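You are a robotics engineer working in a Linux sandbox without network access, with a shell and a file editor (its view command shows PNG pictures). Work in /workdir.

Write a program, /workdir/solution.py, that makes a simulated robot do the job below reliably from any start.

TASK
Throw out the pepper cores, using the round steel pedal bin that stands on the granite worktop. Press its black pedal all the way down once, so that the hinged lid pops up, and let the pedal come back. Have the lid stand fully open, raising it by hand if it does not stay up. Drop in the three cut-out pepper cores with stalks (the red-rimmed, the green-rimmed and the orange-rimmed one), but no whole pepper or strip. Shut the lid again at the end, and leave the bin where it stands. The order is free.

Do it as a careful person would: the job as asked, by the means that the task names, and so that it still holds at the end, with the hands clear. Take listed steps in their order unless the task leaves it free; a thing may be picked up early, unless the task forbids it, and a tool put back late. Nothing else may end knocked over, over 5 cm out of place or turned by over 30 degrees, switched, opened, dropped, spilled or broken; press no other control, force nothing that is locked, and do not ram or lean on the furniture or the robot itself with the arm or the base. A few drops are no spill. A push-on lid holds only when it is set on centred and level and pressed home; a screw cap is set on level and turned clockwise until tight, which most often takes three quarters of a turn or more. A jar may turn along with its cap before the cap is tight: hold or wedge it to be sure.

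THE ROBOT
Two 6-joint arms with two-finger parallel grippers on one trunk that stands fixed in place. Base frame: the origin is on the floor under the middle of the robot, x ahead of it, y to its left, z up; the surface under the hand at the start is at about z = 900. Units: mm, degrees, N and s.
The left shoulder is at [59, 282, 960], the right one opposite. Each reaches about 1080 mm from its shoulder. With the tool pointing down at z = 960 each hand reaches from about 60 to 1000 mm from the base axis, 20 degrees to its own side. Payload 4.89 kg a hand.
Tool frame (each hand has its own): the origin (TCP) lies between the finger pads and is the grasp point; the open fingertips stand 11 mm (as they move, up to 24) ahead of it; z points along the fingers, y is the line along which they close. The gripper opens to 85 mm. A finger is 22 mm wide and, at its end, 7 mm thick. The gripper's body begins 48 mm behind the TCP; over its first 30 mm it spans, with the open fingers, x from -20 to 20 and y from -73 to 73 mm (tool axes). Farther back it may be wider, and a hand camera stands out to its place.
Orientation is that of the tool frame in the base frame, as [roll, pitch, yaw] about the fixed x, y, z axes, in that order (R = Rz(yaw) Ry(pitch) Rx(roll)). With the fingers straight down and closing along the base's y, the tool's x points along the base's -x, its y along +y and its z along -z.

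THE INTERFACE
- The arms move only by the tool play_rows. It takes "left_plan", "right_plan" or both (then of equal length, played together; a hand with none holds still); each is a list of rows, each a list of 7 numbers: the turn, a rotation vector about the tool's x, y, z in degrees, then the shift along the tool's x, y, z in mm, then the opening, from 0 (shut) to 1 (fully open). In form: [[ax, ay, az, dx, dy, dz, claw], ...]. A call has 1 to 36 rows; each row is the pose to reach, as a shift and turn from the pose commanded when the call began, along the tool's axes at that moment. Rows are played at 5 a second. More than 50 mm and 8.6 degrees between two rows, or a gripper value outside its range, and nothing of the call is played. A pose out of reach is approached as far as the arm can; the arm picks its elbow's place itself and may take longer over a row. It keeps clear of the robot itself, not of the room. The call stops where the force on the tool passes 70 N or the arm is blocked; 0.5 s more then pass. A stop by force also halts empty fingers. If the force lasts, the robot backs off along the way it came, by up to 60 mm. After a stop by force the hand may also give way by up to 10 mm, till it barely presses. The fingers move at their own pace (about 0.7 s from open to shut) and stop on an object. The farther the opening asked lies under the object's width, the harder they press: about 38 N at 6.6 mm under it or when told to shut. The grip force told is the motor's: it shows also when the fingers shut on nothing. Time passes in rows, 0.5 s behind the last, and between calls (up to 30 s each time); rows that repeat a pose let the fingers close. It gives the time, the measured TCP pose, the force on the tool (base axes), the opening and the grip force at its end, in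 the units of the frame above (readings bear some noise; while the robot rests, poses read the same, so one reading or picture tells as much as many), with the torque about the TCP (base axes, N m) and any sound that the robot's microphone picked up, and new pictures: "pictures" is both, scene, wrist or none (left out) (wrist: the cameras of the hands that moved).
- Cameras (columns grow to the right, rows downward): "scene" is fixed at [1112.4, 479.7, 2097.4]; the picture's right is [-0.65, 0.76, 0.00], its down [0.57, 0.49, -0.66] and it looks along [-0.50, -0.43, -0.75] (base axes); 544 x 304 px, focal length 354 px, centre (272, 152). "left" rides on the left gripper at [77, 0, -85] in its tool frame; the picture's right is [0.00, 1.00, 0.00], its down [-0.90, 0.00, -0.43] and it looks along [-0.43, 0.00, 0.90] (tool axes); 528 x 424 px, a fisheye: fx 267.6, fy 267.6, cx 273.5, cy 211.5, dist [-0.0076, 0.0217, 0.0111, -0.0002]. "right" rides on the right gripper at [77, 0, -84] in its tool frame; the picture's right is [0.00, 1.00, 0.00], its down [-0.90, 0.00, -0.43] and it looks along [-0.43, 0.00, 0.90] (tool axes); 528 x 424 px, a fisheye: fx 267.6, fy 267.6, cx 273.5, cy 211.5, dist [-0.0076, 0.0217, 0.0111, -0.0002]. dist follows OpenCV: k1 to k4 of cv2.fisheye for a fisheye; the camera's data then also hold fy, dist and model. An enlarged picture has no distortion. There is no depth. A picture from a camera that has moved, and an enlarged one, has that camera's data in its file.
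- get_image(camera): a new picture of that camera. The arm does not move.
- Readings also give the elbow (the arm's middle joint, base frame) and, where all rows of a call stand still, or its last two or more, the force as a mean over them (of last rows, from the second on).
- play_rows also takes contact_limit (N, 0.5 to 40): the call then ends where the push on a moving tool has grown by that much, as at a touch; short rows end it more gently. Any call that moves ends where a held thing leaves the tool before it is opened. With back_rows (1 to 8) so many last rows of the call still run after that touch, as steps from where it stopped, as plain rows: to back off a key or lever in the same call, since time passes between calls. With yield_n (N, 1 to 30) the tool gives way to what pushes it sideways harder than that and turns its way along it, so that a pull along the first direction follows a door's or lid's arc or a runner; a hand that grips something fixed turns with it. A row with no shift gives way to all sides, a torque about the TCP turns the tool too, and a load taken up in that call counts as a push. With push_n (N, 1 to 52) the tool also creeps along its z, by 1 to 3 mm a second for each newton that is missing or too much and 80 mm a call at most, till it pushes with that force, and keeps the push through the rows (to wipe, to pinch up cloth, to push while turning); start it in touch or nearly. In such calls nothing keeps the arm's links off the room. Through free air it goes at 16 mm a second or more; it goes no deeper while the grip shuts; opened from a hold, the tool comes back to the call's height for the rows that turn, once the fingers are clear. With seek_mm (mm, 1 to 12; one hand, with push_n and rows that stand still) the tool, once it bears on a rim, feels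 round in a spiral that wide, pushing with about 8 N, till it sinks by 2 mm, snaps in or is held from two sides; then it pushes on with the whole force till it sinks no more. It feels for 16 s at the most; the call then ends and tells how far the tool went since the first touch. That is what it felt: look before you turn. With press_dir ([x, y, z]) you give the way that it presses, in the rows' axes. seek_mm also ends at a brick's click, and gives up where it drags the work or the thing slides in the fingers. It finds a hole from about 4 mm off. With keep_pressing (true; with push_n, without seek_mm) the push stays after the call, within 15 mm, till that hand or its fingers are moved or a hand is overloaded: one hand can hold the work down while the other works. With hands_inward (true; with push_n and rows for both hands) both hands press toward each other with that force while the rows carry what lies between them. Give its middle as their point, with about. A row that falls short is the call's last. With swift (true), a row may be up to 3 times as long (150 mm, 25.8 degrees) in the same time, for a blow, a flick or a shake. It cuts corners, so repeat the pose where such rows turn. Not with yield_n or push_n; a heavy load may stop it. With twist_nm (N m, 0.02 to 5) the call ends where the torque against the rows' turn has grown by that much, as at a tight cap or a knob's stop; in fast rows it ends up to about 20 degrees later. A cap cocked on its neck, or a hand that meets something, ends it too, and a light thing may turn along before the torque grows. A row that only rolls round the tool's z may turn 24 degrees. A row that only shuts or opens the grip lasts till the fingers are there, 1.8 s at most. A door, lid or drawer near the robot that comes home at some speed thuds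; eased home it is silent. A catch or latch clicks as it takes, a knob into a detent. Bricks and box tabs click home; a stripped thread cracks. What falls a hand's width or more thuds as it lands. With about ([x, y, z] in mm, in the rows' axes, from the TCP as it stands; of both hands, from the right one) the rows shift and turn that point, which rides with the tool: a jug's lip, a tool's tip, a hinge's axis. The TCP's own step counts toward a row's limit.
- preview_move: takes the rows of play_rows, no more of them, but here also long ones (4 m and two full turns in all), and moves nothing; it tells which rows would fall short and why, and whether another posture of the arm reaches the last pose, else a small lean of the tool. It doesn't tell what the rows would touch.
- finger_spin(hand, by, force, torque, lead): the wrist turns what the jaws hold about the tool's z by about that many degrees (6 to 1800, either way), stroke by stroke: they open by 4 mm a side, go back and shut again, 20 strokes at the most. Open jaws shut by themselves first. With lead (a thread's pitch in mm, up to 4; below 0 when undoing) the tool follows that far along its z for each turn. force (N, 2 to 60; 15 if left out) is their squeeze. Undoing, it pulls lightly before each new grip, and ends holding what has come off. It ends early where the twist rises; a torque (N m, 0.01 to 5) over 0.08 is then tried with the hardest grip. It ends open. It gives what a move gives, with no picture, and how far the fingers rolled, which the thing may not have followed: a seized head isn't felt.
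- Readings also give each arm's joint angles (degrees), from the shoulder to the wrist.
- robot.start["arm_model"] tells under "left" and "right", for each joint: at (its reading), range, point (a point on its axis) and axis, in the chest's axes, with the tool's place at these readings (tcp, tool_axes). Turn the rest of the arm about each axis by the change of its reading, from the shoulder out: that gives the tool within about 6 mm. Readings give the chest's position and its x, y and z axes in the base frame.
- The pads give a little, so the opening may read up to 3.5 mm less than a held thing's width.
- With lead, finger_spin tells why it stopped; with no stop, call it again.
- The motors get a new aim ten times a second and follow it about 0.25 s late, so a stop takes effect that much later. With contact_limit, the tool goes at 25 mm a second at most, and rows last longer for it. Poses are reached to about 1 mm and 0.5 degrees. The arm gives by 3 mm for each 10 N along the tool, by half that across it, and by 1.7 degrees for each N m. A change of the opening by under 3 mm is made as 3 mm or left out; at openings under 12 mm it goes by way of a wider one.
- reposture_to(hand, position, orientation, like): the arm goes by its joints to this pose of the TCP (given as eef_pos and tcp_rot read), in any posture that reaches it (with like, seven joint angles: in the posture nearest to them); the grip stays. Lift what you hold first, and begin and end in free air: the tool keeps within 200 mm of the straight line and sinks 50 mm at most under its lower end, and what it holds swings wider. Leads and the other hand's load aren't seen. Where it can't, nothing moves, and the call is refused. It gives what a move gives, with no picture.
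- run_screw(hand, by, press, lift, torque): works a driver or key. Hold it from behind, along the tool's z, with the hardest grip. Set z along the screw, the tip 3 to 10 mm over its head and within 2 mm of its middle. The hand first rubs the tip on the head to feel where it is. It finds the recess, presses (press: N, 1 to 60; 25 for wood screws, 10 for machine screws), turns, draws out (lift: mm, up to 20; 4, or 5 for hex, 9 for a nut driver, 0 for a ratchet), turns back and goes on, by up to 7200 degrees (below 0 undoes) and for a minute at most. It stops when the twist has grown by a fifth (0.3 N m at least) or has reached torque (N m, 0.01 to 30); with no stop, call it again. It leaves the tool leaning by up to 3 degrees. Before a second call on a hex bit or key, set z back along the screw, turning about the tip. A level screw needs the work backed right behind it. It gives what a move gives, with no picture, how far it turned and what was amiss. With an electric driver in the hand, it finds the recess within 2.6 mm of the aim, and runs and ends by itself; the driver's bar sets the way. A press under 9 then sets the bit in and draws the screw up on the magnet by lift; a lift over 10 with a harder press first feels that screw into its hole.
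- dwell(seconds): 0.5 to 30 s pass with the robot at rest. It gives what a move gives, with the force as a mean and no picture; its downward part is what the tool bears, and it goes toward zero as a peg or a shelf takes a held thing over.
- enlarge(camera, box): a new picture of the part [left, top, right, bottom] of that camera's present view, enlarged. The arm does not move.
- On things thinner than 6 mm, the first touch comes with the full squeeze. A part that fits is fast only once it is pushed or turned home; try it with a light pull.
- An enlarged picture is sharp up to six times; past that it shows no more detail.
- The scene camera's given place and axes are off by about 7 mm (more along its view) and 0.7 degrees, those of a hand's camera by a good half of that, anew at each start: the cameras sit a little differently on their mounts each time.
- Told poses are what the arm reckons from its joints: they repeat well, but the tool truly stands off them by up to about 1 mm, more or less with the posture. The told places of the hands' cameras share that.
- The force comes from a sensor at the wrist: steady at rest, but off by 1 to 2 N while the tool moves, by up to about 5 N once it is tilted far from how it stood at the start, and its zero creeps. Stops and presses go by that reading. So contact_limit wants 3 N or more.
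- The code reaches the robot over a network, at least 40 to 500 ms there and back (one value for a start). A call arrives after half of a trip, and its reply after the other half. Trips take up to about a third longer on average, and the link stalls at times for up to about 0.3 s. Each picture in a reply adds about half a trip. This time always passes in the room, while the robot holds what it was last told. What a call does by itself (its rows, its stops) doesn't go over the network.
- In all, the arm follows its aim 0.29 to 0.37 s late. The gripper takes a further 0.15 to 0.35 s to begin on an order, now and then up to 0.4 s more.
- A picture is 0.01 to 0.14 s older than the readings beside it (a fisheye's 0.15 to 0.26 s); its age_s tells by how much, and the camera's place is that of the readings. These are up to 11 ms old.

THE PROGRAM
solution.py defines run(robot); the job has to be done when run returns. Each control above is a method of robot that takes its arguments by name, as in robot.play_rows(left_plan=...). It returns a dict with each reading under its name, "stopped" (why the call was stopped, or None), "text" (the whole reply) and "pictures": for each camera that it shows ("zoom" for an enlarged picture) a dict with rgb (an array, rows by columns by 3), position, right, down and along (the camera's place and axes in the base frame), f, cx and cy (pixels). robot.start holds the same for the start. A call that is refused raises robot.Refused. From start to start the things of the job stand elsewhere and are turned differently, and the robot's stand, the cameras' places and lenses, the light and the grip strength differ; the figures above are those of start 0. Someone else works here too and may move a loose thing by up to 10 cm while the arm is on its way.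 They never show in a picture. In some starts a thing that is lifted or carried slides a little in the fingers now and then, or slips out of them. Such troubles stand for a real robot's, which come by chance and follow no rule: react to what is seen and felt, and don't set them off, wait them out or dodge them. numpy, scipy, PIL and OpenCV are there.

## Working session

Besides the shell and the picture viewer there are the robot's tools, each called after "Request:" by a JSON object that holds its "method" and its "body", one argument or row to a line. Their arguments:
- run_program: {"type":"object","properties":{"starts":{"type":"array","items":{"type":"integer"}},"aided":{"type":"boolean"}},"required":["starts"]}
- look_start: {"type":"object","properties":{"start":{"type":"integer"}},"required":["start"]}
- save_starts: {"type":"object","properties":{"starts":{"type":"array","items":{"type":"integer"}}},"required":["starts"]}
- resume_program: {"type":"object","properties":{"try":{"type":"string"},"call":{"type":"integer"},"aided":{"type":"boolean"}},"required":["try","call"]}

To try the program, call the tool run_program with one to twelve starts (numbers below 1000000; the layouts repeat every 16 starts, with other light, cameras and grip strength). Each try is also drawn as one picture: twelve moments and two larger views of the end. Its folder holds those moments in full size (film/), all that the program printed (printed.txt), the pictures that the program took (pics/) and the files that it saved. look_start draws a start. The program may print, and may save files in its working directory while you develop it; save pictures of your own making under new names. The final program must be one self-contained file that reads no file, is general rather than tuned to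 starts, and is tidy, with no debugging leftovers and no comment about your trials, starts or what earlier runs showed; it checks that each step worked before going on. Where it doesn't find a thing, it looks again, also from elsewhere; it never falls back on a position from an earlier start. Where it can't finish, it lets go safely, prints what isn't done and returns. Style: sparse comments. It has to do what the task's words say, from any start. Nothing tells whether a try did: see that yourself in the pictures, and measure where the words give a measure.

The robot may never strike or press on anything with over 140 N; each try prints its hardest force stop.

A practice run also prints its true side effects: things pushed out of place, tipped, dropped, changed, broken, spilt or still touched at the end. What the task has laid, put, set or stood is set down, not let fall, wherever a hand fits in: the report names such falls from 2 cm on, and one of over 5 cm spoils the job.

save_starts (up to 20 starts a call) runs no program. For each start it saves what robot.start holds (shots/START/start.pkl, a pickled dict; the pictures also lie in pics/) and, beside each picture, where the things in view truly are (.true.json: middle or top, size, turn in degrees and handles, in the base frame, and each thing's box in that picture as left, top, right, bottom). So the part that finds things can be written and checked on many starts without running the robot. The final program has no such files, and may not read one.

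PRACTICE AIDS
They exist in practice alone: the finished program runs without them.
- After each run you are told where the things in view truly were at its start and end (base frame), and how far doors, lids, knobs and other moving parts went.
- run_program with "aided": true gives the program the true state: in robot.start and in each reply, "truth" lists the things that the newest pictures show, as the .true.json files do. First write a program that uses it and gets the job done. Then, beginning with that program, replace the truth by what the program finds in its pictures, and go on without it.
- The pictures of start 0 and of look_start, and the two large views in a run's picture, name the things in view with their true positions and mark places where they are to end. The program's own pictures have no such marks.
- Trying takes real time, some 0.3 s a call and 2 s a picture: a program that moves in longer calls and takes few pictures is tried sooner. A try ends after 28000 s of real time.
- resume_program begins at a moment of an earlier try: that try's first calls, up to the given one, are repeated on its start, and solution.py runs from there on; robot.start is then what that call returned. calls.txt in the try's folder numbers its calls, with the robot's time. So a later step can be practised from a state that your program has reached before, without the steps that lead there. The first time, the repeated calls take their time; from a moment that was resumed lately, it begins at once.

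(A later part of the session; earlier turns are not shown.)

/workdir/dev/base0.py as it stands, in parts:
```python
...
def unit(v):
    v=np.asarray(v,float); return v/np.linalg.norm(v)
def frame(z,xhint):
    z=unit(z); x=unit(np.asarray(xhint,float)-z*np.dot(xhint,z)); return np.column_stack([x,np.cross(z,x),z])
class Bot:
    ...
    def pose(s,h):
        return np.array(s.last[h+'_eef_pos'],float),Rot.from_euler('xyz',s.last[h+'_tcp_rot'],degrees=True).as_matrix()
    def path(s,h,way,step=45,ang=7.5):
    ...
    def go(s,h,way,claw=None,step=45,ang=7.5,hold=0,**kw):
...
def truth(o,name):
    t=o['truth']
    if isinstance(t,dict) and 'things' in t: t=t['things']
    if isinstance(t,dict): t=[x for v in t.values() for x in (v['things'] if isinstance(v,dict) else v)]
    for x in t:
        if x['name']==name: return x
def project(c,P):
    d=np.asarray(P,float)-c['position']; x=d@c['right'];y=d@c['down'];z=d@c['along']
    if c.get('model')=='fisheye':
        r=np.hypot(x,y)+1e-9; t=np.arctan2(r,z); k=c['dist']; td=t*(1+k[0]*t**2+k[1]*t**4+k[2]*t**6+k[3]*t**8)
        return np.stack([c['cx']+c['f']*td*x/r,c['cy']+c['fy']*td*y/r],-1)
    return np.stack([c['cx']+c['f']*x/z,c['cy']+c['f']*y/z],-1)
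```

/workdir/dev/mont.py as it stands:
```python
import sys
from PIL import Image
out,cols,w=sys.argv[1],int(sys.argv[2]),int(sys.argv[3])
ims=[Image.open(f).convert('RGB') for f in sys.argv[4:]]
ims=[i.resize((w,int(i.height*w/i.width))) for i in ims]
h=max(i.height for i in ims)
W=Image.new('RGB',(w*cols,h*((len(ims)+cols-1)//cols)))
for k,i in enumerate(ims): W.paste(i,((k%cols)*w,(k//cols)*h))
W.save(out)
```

Request:
{"method": "run_program", "body": {
  "starts": [1,7],
  "aided": true
}}

```text
start 1: the program ran to its end; ended at 42 s after 33 calls; force stops 0; side effects: none; picture: runs/003_start1/film.png
truly, at the start (base frame, mm): pedal middle [598.0, -260.0, 939.0], turned to -0.0 degrees (shut 0.0, open 6.0); pedal bin lid middle [747.0, -266.0, 1263.0], turned to -0.0 degrees (shut 0.0, open 94.0); red pepper core middle [604.0, 59.0, 917.0], turned -168.0 degrees; green pepper core middle [485.0, 261.0, 918.0], turned -179.0 degrees; orange pepper core middle [605.0, 269.0, 917.0], turned -13.0 degrees; red bell pepper middle [480.0, 398.0, 936.0], turned -70.0 degrees; green bell pepper middle [575.0, 414.0, 934.0], turned 105.0 degrees; pedal bin middle [748.0, -266.0, 1072.0], turned -92.0 degrees; lid middle [765.0, 255.0, 959.0], turned 2.0 degrees; lid middle [765.0, 135.0, 959.0], turned -2.0 degrees; food box middle [765.0, 255.0, 930.0], turned 2.0 degrees; red pepper strip middle [710.0, 444.0, 912.0], turned -102.0 degrees; food box middle [765.0, 135.0, 930.0], turned -2.0 degrees; red pepper strip middle [735.0, 452.0, 911.0], turned -81.0 degrees; flat paper towel middle [530.0, 555.0, 900.0], its own corners [[421.0, 619.0, 900.0], [429.0, 480.0, 900.0], [639.0, 491.0, 900.0], [631.0, 630.0, 900.0]], 100% lying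 open; green pepper strip middle [761.0, 428.0, 911.0], turned 82.0 degrees
truly, at the end (base frame, mm): pedal middle [598.0, -260.0, 939.0], turned to -0.0 degrees (shut 0.0, open 6.0); pedal bin lid middle [747.0, -266.0, 1263.0], turned to -0.0 degrees (shut 0.0, open 94.0); red pepper core middle [604.0, 59.0, 917.0], turned -168.0 degrees; green pepper core middle [485.0, 261.0, 918.0], turned -179.0 degrees; orange pepper core middle [605.0, 269.0, 917.0], turned -13.0 degrees; pedal bin middle [748.0, -266.0, 1072.0], turned -92.0 degrees; freezer bag middle [785.0, -50.0, 957.0]; red bell pepper middle [480.0, 398.0, 936.0], turned -70.0 degrees; green bell pepper middle [575.0, 414.0, 934.0], turned 105.0 degrees; lid middle [765.0, 255.0, 959.0], turned 2.0 degrees; lid middle [765.0, 135.0, 959.0], turned -2.0 degrees; food box middle [765.0, 255.0, 930.0], turned 2.0 degrees; red pepper strip middle [710.0, 444.0, 912.0], turned -102.0 degrees; food box middle [765.0, 135.0, 930.0], turned -2.0 degrees; red pepper strip middle [735.0, 452.0, 911.0], turned -81.0 degrees; flat paper towel middle [530.0, 555.0, 900.0], its own corners [[421.0, 619.0, 900.0], [429.0, 480.0, 900.0], [639.0, 491.0, 900.0], [631.0, 630.0, 900.0]], 100% lying open
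truly, parts that move: pedal turns from 0 (shut) to 6 (open) degrees: -0 at the start, -0 to 6.5 on the way, -0 at the end; pedal bin lid turns from 0 (shut) to 94 (open) degrees: -0 at the start, -0 to 68.2 on the way, -0 at the end
right t 3.6 [588.7, -259.7, 974.6] [-179.9, 28.6, 177.9] F [-1.6, -1.4, 0.8] w 0.0 None []
6 [588.6, -259.8, 941.8] [-1.8, -1.4, 11.8]
   pedal 6.5 lid 68.2 [873.0, -271.0, 1249.0] ['heard: click']
7.8 [588.9, -259.7, 974.4] [-1.1, -0.6, 0.2]
   pedal -0.0 lid 55.5 [873.0, -271.0, 1249.0] []
9.4 ['heard: thud']
   pedal -0.0 lid -0.0 [873.0, -271.0, 1249.0] ['taken']
11.3 []
   pedal -0.0 lid -0.0 [873.0, -271.0, 1249.0] ['taken']
13.2 []
   pedal -0.0 lid -0.0 [873.0, -271.0, 1249.0] ['taken']
3 [589.4, -259.5, 941.8] [1.7, -1.4, 11.1]
   pedal 6.5 lid 68.2 [873.0, -271.0, 1249.0] ['heard: click']
17.3 [589.1, -259.2, 974.4] [-1.3, -0.6, 0.2]
   pedal -0.0 lid 55.7 [873.0, -271.0, 1249.0] []
18.9 ['heard: thud']
   pedal -0.0 lid -0.0 [873.0, -271.0, 1249.0] ['taken']
20.8 []
   pedal -0.0 lid -0.0 [873.0, -271.0, 1249.0] ['taken']
22.7 []
   pedal -0.0 lid -0.0 [873.0, -271.0, 1249.0] ['taken']
2 [589.8, -259.3, 941.8] [2.7, 0.6, 11.2]
   pedal 6.5 lid 68.2 [873.0, -271.0, 1249.0] ['heard: click']
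26.6 [588.6, -259.8, 974.2] [-1.2, -0.3, 0.7]
   pedal -0.0 lid 55.5 [873.0, -271.0, 1249.0] []
28.2 ['heard: thud']
   pedal -0.0 lid -0.0 [873.0, -271.0, 1249.0] ['taken']
30.1 []
   pedal -0.0 lid -0.0 [873.0, -271.0, 1249.0] ['taken']
32.0 []
   pedal -0.0 lid -0.0 [873.0, -271.0, 1249.0] ['taken']
1 [589.7, -259.5, 941.7] [1.2, -1.1, 12.4]
   pedal 6.5 lid 68.2 [873.0, -271.0, 1249.0] ['heard: click']
35.7 [589.2, -259.3, 975.0] [-1.1, -1.1, 0.8]
   pedal -0.0 lid 55.5 [873.0, -271.0, 1249.0] []
37.2 ['heard: thud']
   pedal -0.0 lid -0.0 [873.0, -271.0, 1249.0] ['taken']
39.1 []
   pedal -0.0 lid -0.0 [873.0, -271.0, 1249.0] ['taken']
41.1 []
   pedal -0.0 lid -0.0 [873.0, -271.0, 1249.0] ['taken']

start 7: the program ran to its end; ended at 29 s after 33 calls; force stops 0; side effects: none; picture: runs/003_start7/film.png
truly, at the start (base frame, mm): pedal middle [596.0, -198.0, 939.0], turned to -0.0 degrees (shut 0.0, open 6.0); pedal bin lid middle [730.0, -264.0, 1263.0], turned to -0.0 degrees (shut 0.0, open 94.0); red pepper core middle [542.0, 271.0, 917.0], turned 176.0 degrees; green pepper core middle [514.0, 95.0, 918.0], turned -131.0 degrees; orange pepper core middle [439.0, 219.0, 917.0], turned -172.0 degrees; red bell pepper middle [480.0, 398.0, 936.0], turned -70.0 degrees; green bell pepper middle [575.0, 414.0, 934.0], turned 105.0 degrees; pedal bin middle [731.0, -264.0, 1072.0], turned -116.0 degrees; lid middle [765.0, 255.0, 959.0], turned 2.0 degrees; lid middle [765.0, 135.0, 959.0], turned -2.0 degrees; food box middle [765.0, 255.0, 930.0], turned 2.0 degrees; red pepper strip middle [710.0, 444.0, 912.0], turned -102.0 degrees; food box middle [765.0, 135.0, 930.0], turned -2.0 degrees; red pepper strip middle [735.0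, 452.0, 911.0], turned -81.0 degrees; flat paper towel middle [530.0, 555.0, 900.0], its own corners [[421.0, 619.0, 900.0], [429.0, 480.0, 900.0], [639.0, 491.0, 900.0], [631.0, 630.0, 900.0]], 100% lying open; green pepper strip middle [761.0, 428.0, 911.0], turned 82.0 degrees
truly, at the end (base frame, mm): pedal middle [596.0, -198.0, 939.0], turned to -0.0 degrees (shut 0.0, open 6.0); pedal bin lid middle [730.0, -264.0, 1263.0], turned to -0.0 degrees (shut 0.0, open 94.0); red pepper core middle [542.0, 271.0, 917.0], turned 176.0 degrees; green pepper core middle [514.0, 95.0, 918.0], turned -131.0 degrees; orange pepper core middle [439.0, 219.0, 917.0], turned -172.0 degrees; pedal bin middle [731.0, -264.0, 1072.0], turned -116.0 degrees; freezer bag middle [785.0, -50.0, 957.0]; paper towel sheet middle [700.0, -411.0, 788.0], its own corners [[587.0, -466.0, 802.0], [813.0, -466.0, 802.0], [813.0, -387.0, 736.0], [587.0, -387.0, 736.0]], 62% lying open; red bell pepper middle [480.0, 398.0, 936.0], turned -70.0 degrees; green bell pepper middle [575.0, 414.0, 934.0], turned 105.0 degrees; lid middle [765.0, 255.0, 959.0], turned 2.0 degrees; lid middle [765.0, 135.0, 959.0], turned -2.0 degrees; food box middle [765.0, 135.0, 930.0], turned -2.0 degrees; paper towel sheet middle [700.0, -485.0, 738.0], its own corners [[587.0, -488.0, 669.0], [813.0, -488.0, 669.0], [813.0, -467.0, 802.0], [587.0, -467.0, 802.0]], 18% lying open; food box middle [765.0, 255.0, 930.0], turned 2.0 degrees; red pepper strip middle [710.0, 444.0, 912.0], turned -102.0 degrees
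truly, parts that move: pedal turns from 0 (shut) to 6 (open) degrees: -0 at the start, -0 to 6.5 on the way, -0 at the end; pedal bin lid turns from 0 (shut) to 94 (open) degrees: -0 at the start, -0 to 68.2 on the way, -0 at the end
right t 3.9 [587.3, -194.6, 974.9] [-180.0, 28.7, 154.3] F [0.1, -0.2, 0.5] w 0.0 None []
6 [587.8, -194.6, 940.5] [1.7, -1.9, 8.8]
   pedal 6.5 lid 68.2 [843.0, -319.0, 1249.0] ['heard: click']
7.2 [587.2, -194.7, 974.9] [-0.3, -0.2, 0.3]
   pedal -0.0 lid 55.4 [843.0, -319.0, 1249.0] []
8.3 ['heard: thud']
   pedal -0.0 lid -0.0 [843.0, -319.0, 1249.0] ['taken']
9.4 []
   pedal -0.0 lid -0.0 [843.0, -319.0, 1249.0] ['taken']
10.5 []
   pedal -0.0 lid -0.0 [843.0, -319.0, 1249.0] ['taken']
3 [587.8, -194.8, 940.4] [0.8, -2.4, 8.6]
   pedal 6.5 lid 68.2 [843.0, -319.0, 1249.0] ['heard: click']
13.3 [587.2, -194.8, 975.1] [-0.9, -0.5, 0.0]
   pedal -0.0 lid 55.1 [843.0, -319.0, 1249.0] []
14.4 ['heard: thud']
   pedal -0.0 lid -0.0 [843.0, -319.0, 1249.0] ['taken']
15.6 []
   pedal -0.0 lid -0.0 [843.0, -319.0, 1249.0] ['taken']
16.7 []
   pedal -0.0 lid -0.0 [843.0, -319.0, 1249.0] ['taken']
2 [587.8, -194.8, 940.6] [2.1, -1.8, 8.5]
   pedal 6.5 lid 68.2 [843.0, -319.0, 1249.0] ['heard: click']
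19.3 [587.0, -194.6, 975.0] [-0.4, -0.3, -0.2]
   pedal -0.0 lid 54.7 [843.0, -319.0, 1249.0] []
20.4 ['heard: thud']
   pedal -0.0 lid -0.0 [843.0, -319.0, 1249.0] ['taken']
21.6 []
   pedal -0.0 lid -0.0 [843.0, -319.0, 1249.0] ['taken']
22.7 []
   pedal -0.0 lid -0.0 [843.0, -319.0, 1249.0] ['taken']
1 [587.9, -194.6, 940.5] [1.9, -1.2, 9.1]
   pedal 6.5 lid 68.2 [843.0, -319.0, 1249.0] ['heard: click']
25.1 [587.3, -194.6, 974.4] [0.5, 0.2, 0.2]
   pedal -0.0 lid 55.4 [843.0, -319.0, 1249.0] []
26.2 ['heard: thud']
   pedal -0.0 lid -0.0 [843.0, -319.0, 1249.0] ['taken']
27.3 []
   pedal -0.0 lid -0.0 [843.0, -319.0, 1249.0] ['taken']
28.4 []
   pedal -0.0 lid -0.0 [843.0, -319.0, 1249.0] ['taken']
```

```bash
cd /workdir; cat dev/base0.py > solution.py; cat >> solution.py <<'E'
def zoom(robot,o,h,P,r):
    u=project(o['pictures'][h],P)
    return robot.enlarge(camera=h,box=[int(max(0,u[0]-r)),int(max(0,u[1]-r)),int(u[0]+r),int(min(424,u[1]+r))])
def run(robot):
    b=Bot(robot)
    lid=truth(robot.start,'pedal bin lid'); ped=truth(robot.start,'pedal')
    f=unit(np.array(ped['handles'][0]-np.array(ped['pivot']))*[1,1,0]); c=np.array(ped['pivot'])*[1,1,0]+96*f
    D=frame(-Z,[-1,0,0])
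    for n in ('red','green','orange'):
        t=truth(robot.start,n+' pepper core'); P=np.array(t['centre'])
        o=b.go('left',[(P+[0,0,130],D)],pictures='wrist'); zoom(robot,o,'left',P,55)
    P=np.array(truth(robot.start,'orange pepper core')['centre'])
    R=frame([0,-.7,-.7],[-1,0,0]); R=frame([0,-np.sin(.9),-np.cos(.9)],[0,0,1])
    o=b.go('left',[(P+[0,0,250],D),(np.array([480,60,1300.]),frame([0,-np.sin(1.0),-np.cos(1.0)],[-1,0,0]))],pictures='wrist')
    zoom(robot,o,'left',np.array([490,-282,1300.]),90)
    p,R=b.pose('right')
    b.go('right',[(p,frame(-Z,[0,-1,0]))])
    o=robot.get_image(camera='left'); zoom(robot,o,'left',np.array([490,-282,1300.]),90)
    b.go('right',[(p,frame(-Z,[0,-1,0]))],claw=0,hold=5)
    o=robot.get_image(camera='left'); zoom(robot,o,'left',np.array([490,-282,1300.]),90)
    b.go('right',[(p+[0,0,200],D)],claw=1)
    for d in (80,0,-100):
        o=b.go('right',[(c+f*d+Z*1450,D)],pictures='wrist')
    b.go('right',[(p+[-150,0,200],D)],claw=1)
    s=np.cross(Z,f)
    R=frame([0,-np.sin(1.0),-np.cos(1.0)],[-1,0,0])
    o=b.go('left',[(np.array([560,80,1330.]),R),(np.array([690,0,1300.]),R)],pictures='wrist')
    zoom(robot,o,'left',c+f*135+Z*1250,50)
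    zoom(robot,o,'left',c-f*135+Z*1250,50)
    zoom(robot,o,'left',c+f*145+Z*940,50)
E

```

```text
(no output)
```

Request:
{"method": "run_program", "body": {
  "starts": [1],
  "aided": true
}}

```text
start 1: the program ran to its end; ended at 35 s after 23 calls; force stops 0; side effects: none; picture: runs/004_start1/film.png
truly, at the start (base frame, mm): pedal middle [598.0, -260.0, 939.0], turned to -0.0 degrees (shut 0.0, open 6.0); pedal bin lid middle [747.0, -266.0, 1263.0], turned to -0.0 degrees (shut 0.0, open 94.0); red pepper core middle [604.0, 59.0, 917.0], turned -168.0 degrees; green pepper core middle [485.0, 261.0, 918.0], turned -179.0 degrees; orange pepper core middle [605.0, 269.0, 917.0], turned -13.0 degrees; red bell pepper middle [480.0, 398.0, 936.0], turned -70.0 degrees; green bell pepper middle [575.0, 414.0, 934.0], turned 105.0 degrees; pedal bin middle [748.0, -266.0, 1072.0], turned -92.0 degrees; lid middle [765.0, 255.0, 959.0], turned 2.0 degrees; lid middle [765.0, 135.0, 959.0], turned -2.0 degrees; food box middle [765.0, 255.0, 930.0], turned 2.0 degrees; red pepper strip middle [710.0, 444.0, 912.0], turned -102.0 degrees; food box middle [765.0, 135.0, 930.0], turned -2.0 degrees; red pepper strip middle [735.0, 452.0, 911.0], turned -81.0 degrees; flat paper towel middle [530.0, 555.0, 900.0], its own corners [[421.0, 619.0, 900.0], [429.0, 480.0, 900.0], [639.0, 491.0, 900.0], [631.0, 630.0, 900.0]], 100% lying open; green pepper strip middle [761.0, 428.0, 911.0], turned 82.0 degrees
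truly, at the end (base frame, mm): pedal middle [598.0, -260.0, 939.0], turned to -0.0 degrees (shut 0.0, open 6.0); pedal bin lid middle [747.0, -266.0, 1263.0], turned to -0.0 degrees (shut 0.0, open 94.0); red pepper core middle [604.0, 59.0, 917.0], turned -168.0 degrees; green pepper core middle [485.0, 261.0, 918.0], turned -179.0 degrees; orange pepper core middle [605.0, 269.0, 917.0], turned -13.0 degrees; freezer bag middle [785.0, -50.0, 957.0]; lid middle [765.0, 135.0, 959.0], turned -2.0 degrees; food box middle [765.0, 135.0, 930.0], turned -2.0 degrees; pedal bin middle [748.0, -266.0, 1072.0], turned -92.0 degrees; lid middle [765.0, 255.0, 959.0], turned 2.0 degrees
truly, parts that move: pedal turns from 0 (shut) to 6 (open) degrees: -0 at the start, -0 to -0 on the way, -0 at the end; pedal bin lid turns from 0 (shut) to 94 (open) degrees: -0 at the start, -0 to -0 on the way, -0 at the end
left t 2.2 [603.7, 58.2, 1046.8] [179.8, -0.1, 180.0] F [0.0, 0.3, 0.4] w 85.1 None []
left t 5.2 [485.9, 261.8, 1046.9] [-179.8, 0.1, 180.0] F [0.0, -0.1, -0.2] w 85.1 None []
left t 7.5 [605.4, 269.6, 1046.7] [-179.8, -0.1, -180.0] F [-0.3, -0.2, -0.1] w 85.1 None []
left t 11.5 [478.6, 59.1, 1300.3] [-123.3, 0.1, 180.0] F [0.9, 1.8, 0.9] w 85.1 None []
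right t 15.8 [512.8, -281.5, 1229.8] [179.9, 0.0, -89.8] F [0.7, -0.3, -0.9] w 85.1 None []
right t 19.1 [512.8, -281.5, 1229.8] [-180.0, 0.0, -90.2] F [0.6, -0.7, -0.8] w 0.0 None []
right t 23.8 [512.1, -281.6, 1430.2] [-179.9, 0.2, 179.8] F [0.2, -0.1, -1.2] w 85.1 None []
right t 25.3 [553.5, -277.4, 1433.7] [-180.0, 0.2, 179.9] F [0.2, 0.3, -0.8] w 85.1 None []
right t 26.7 [556.1, -277.4, 1432.5] [-180.0, 0.3, 179.9] F [-0.1, 0.7, -0.6] w 85.1 None []
right t 28.1 [559.2, -277.6, 1431.1] [-180.0, 0.4, 179.9] F [0.1, -0.5, 0.3] w 85.1 None []
right t 30.3 [362.4, -281.1, 1429.9] [179.9, 0.4, -179.7] F [0.5, -0.2, -0.8] w 85.1 None []
left t 32.5 [690.1, 0.0, 1299.9] [-122.6, -0.1, -180.0] F [0.7, 2.0, 0.7] w 85.1 None []
```

```bash
cd /workdir/runs/004_start1/pics; ls *.png | tr '\n' ' '; python3 /workdir/dev/mont.py /tmp/m.png 4 500 $(ls *zoom.png) $(ls *left.png | sed -n '2p;$p') $(ls *right.png | tail -1)
```

```text
000_left.png 000_right.png 000_scene.png 001_left.png 002_zoom.png 003_left.png 005_zoom.png 006_left.png 007_zoom.png 008_left.png 010_zoom.png 012_left.png 013_zoom.png 016_left.png 017_zoom.png 020_right.png 021_right.png 022_right.png 025_left.png 026_zoom.png 027_zoom.png 028_zoom.png 
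```

View /tmp/m.png

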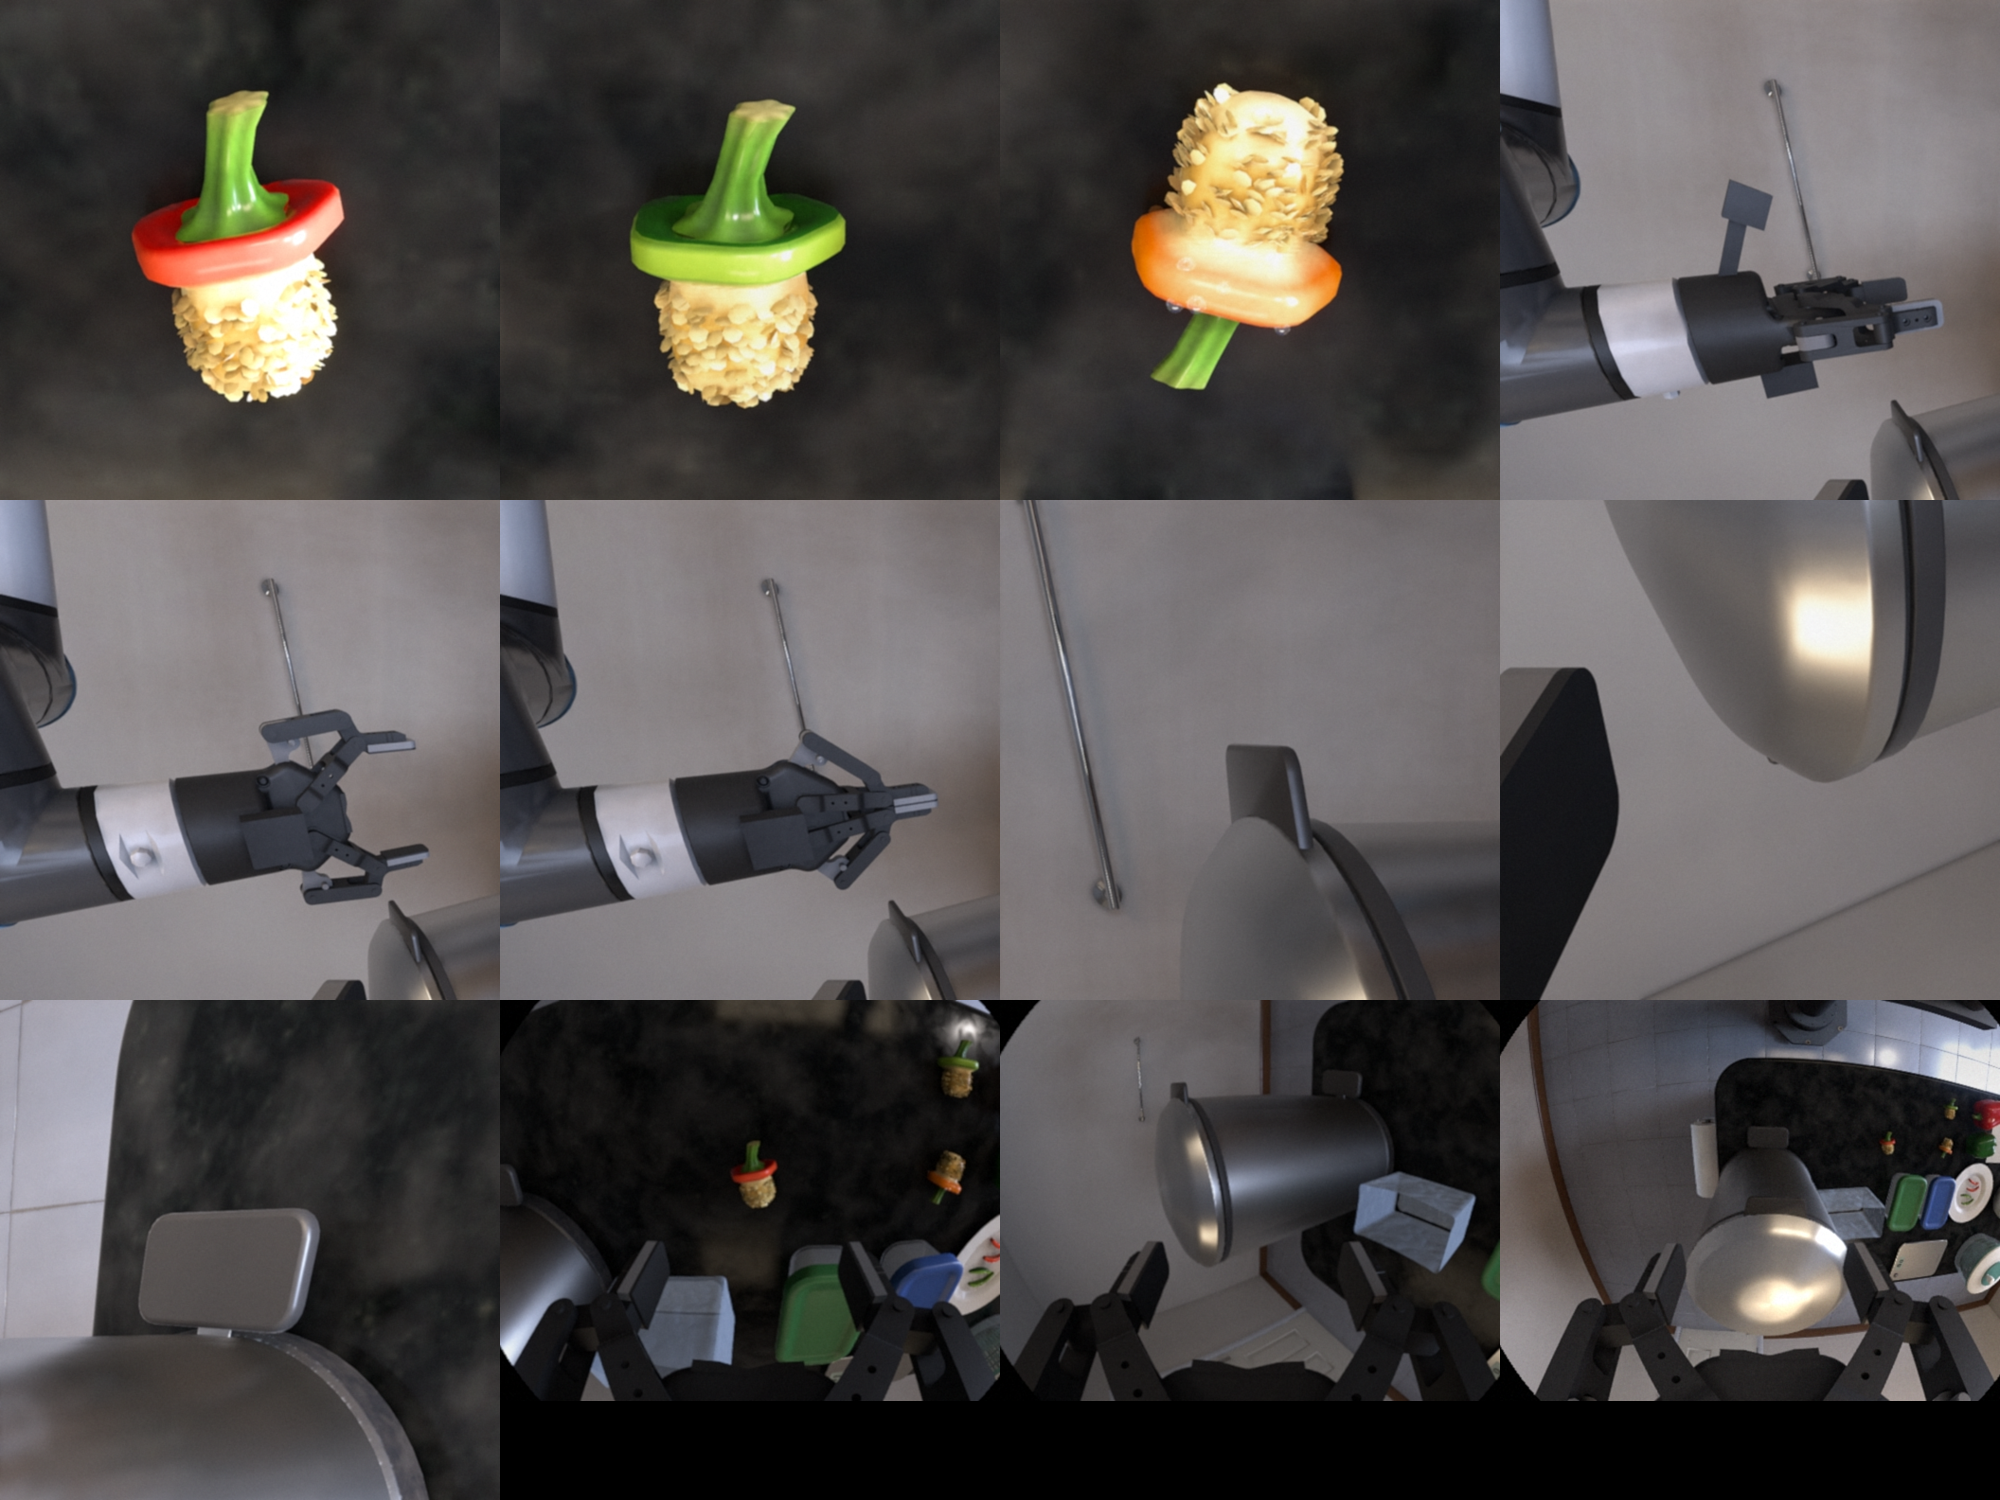

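```bash
cd /workdir; cat > dev/util.py <<'E'
import json,numpy as np,cv2
def load(p):
    c=json.load(open(p[:-4]+'.json'))
    for k in('position','right','down','along','dist'):
        if k in c: c[k]=np.array(c[k])
    c['rgb']=cv2.imread(p)[:,:,::-1].copy(); return c
def bright(rgb,g=0.6): return (255*(rgb/255.)**g).astype(np.uint8)
E
cat > /tmp/a.py <<'E'
import sys; sys.path.insert(0,'/workdir/dev')
from util import *; from base0 import *
d='/workdir/runs/004_start1/pics/'
out=[]
def draw(im,c,P,col,s):
    u=project(c,P)*s+(s-1)/2
    cv2.polylines(im,[np.round(u*8).astype(np.int32)],False,col,1,cv2.LINE_AA,3)
for n,R,ax in(('010',frame(-Z,[-1,0,0]),0),('013',frame(-Z,[0,-1,0]),1),('017',frame(-Z,[0,-1,0]),1)):
    c=load(d+n+'_zoom.png'); s=1.25; im=cv2.resize(bright(c['rgb']),None,fx=s,fy=s)
    p=np.array([512.8,-281.7,1229.8])
    for z in range(-200,41,20): draw(im,c,[p+R[:,2]*z+R[:,ax]*a for a in(-120,120)],(255,255,0) if z%100==0 else (0,120,0),s)
    for a in range(-120,121,20): draw(im,c,[p+R[:,2]*z+R[:,ax]*a for z in(-200,40)],(255,255,0) if a%100==0 else (0,120,0),s)
    out.append(im)
cv2.imwrite('/tmp/m.png',np.hstack(out)[:,:,::-1])
E
python3 /tmp/a.py
```

```text
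(no output)
```

View /tmp/m.png

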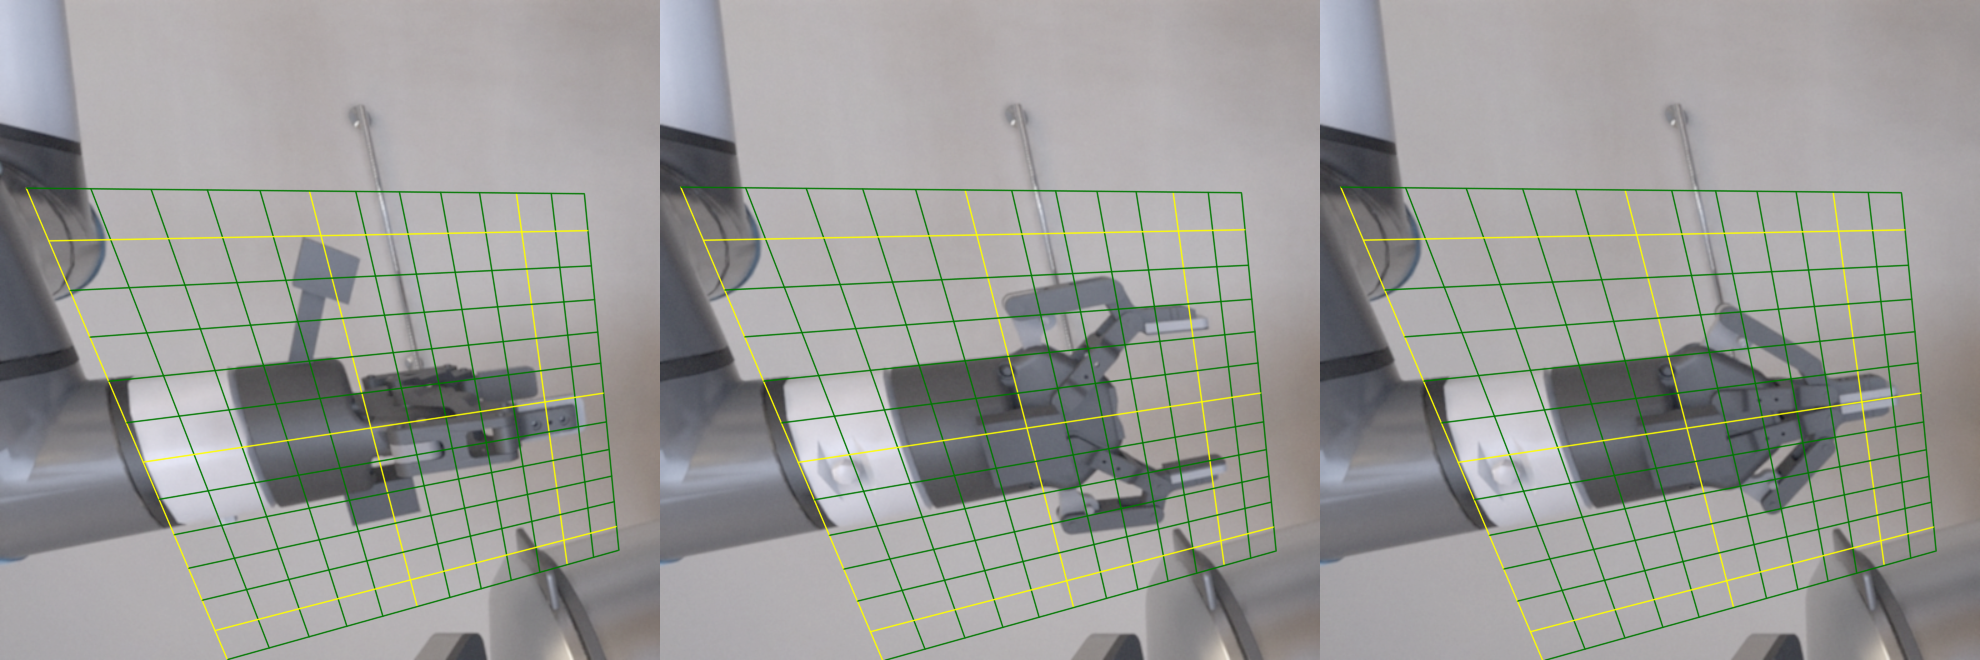

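```bash
cd /workdir; cat > /tmp/a.py <<'E'
import sys; sys.path.insert(0,'/workdir/dev')
from util import *; from base0 import *
c0=np.array([747.6,-265.9,0]); f=np.array([-0.99918803,0.04028984,0]); sd=np.cross(Z,f)
def W(P): P=np.asarray(P,float); return c0+P[:,:1]*f+P[:,1:2]*sd+P[:,2:]*Z
def circ(r,z): t=np.linspace(0,2*np.pi,200); return np.c_[r*np.cos(t),r*np.sin(t),z+0*t]
def rect(a,b,w,z): return np.array([[a,-w,z],[b,-w,z],[b,w,z],[a,w,z],[a,-w,z]])
def dense(P): return np.vstack([np.linspace(a,b,20) for a,b in zip(P[:-1],P[1:])])
out=[]
for p in ['004_start1/pics/026_zoom','004_start1/pics/027_zoom','004_start1/pics/028_zoom','002_start1/pics/006_zoom','004_start1/pics/022_right','004_start1/pics/025_left']:
    c=load('/workdir/runs/'+p+'.png'); s=1.25; im=cv2.resize(bright(c['rgb']),None,fx=s,fy=s)
    for P,col in((circ(127,1247),(255,0,0)),(circ(127,1255),(255,255,0)),(circ(126,1235),(0,255,255)),(circ(126,900),(0,255,0)),(dense(rect(120,146,43,1253)),(255,0,255)),(dense(rect(126,172,43,944)),(255,0,255))):
        u=project(c,W(P))*s+(s-1)/2
        cv2.polylines(im,[np.round(u*8).astype(np.int32)],False,col,1,cv2.LINE_AA,3)
    o=np.zeros((660,660,3),np.uint8); o[:im.shape[0],:im.shape[1]]=im; out.append(o)
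cv2.imwrite('/tmp/m.png',np.vstack([np.hstack(out[:3]),np.hstack(out[3:])])[:,:,::-1])
E
python3 /tmp/a.py
```

```text
(no output)
```

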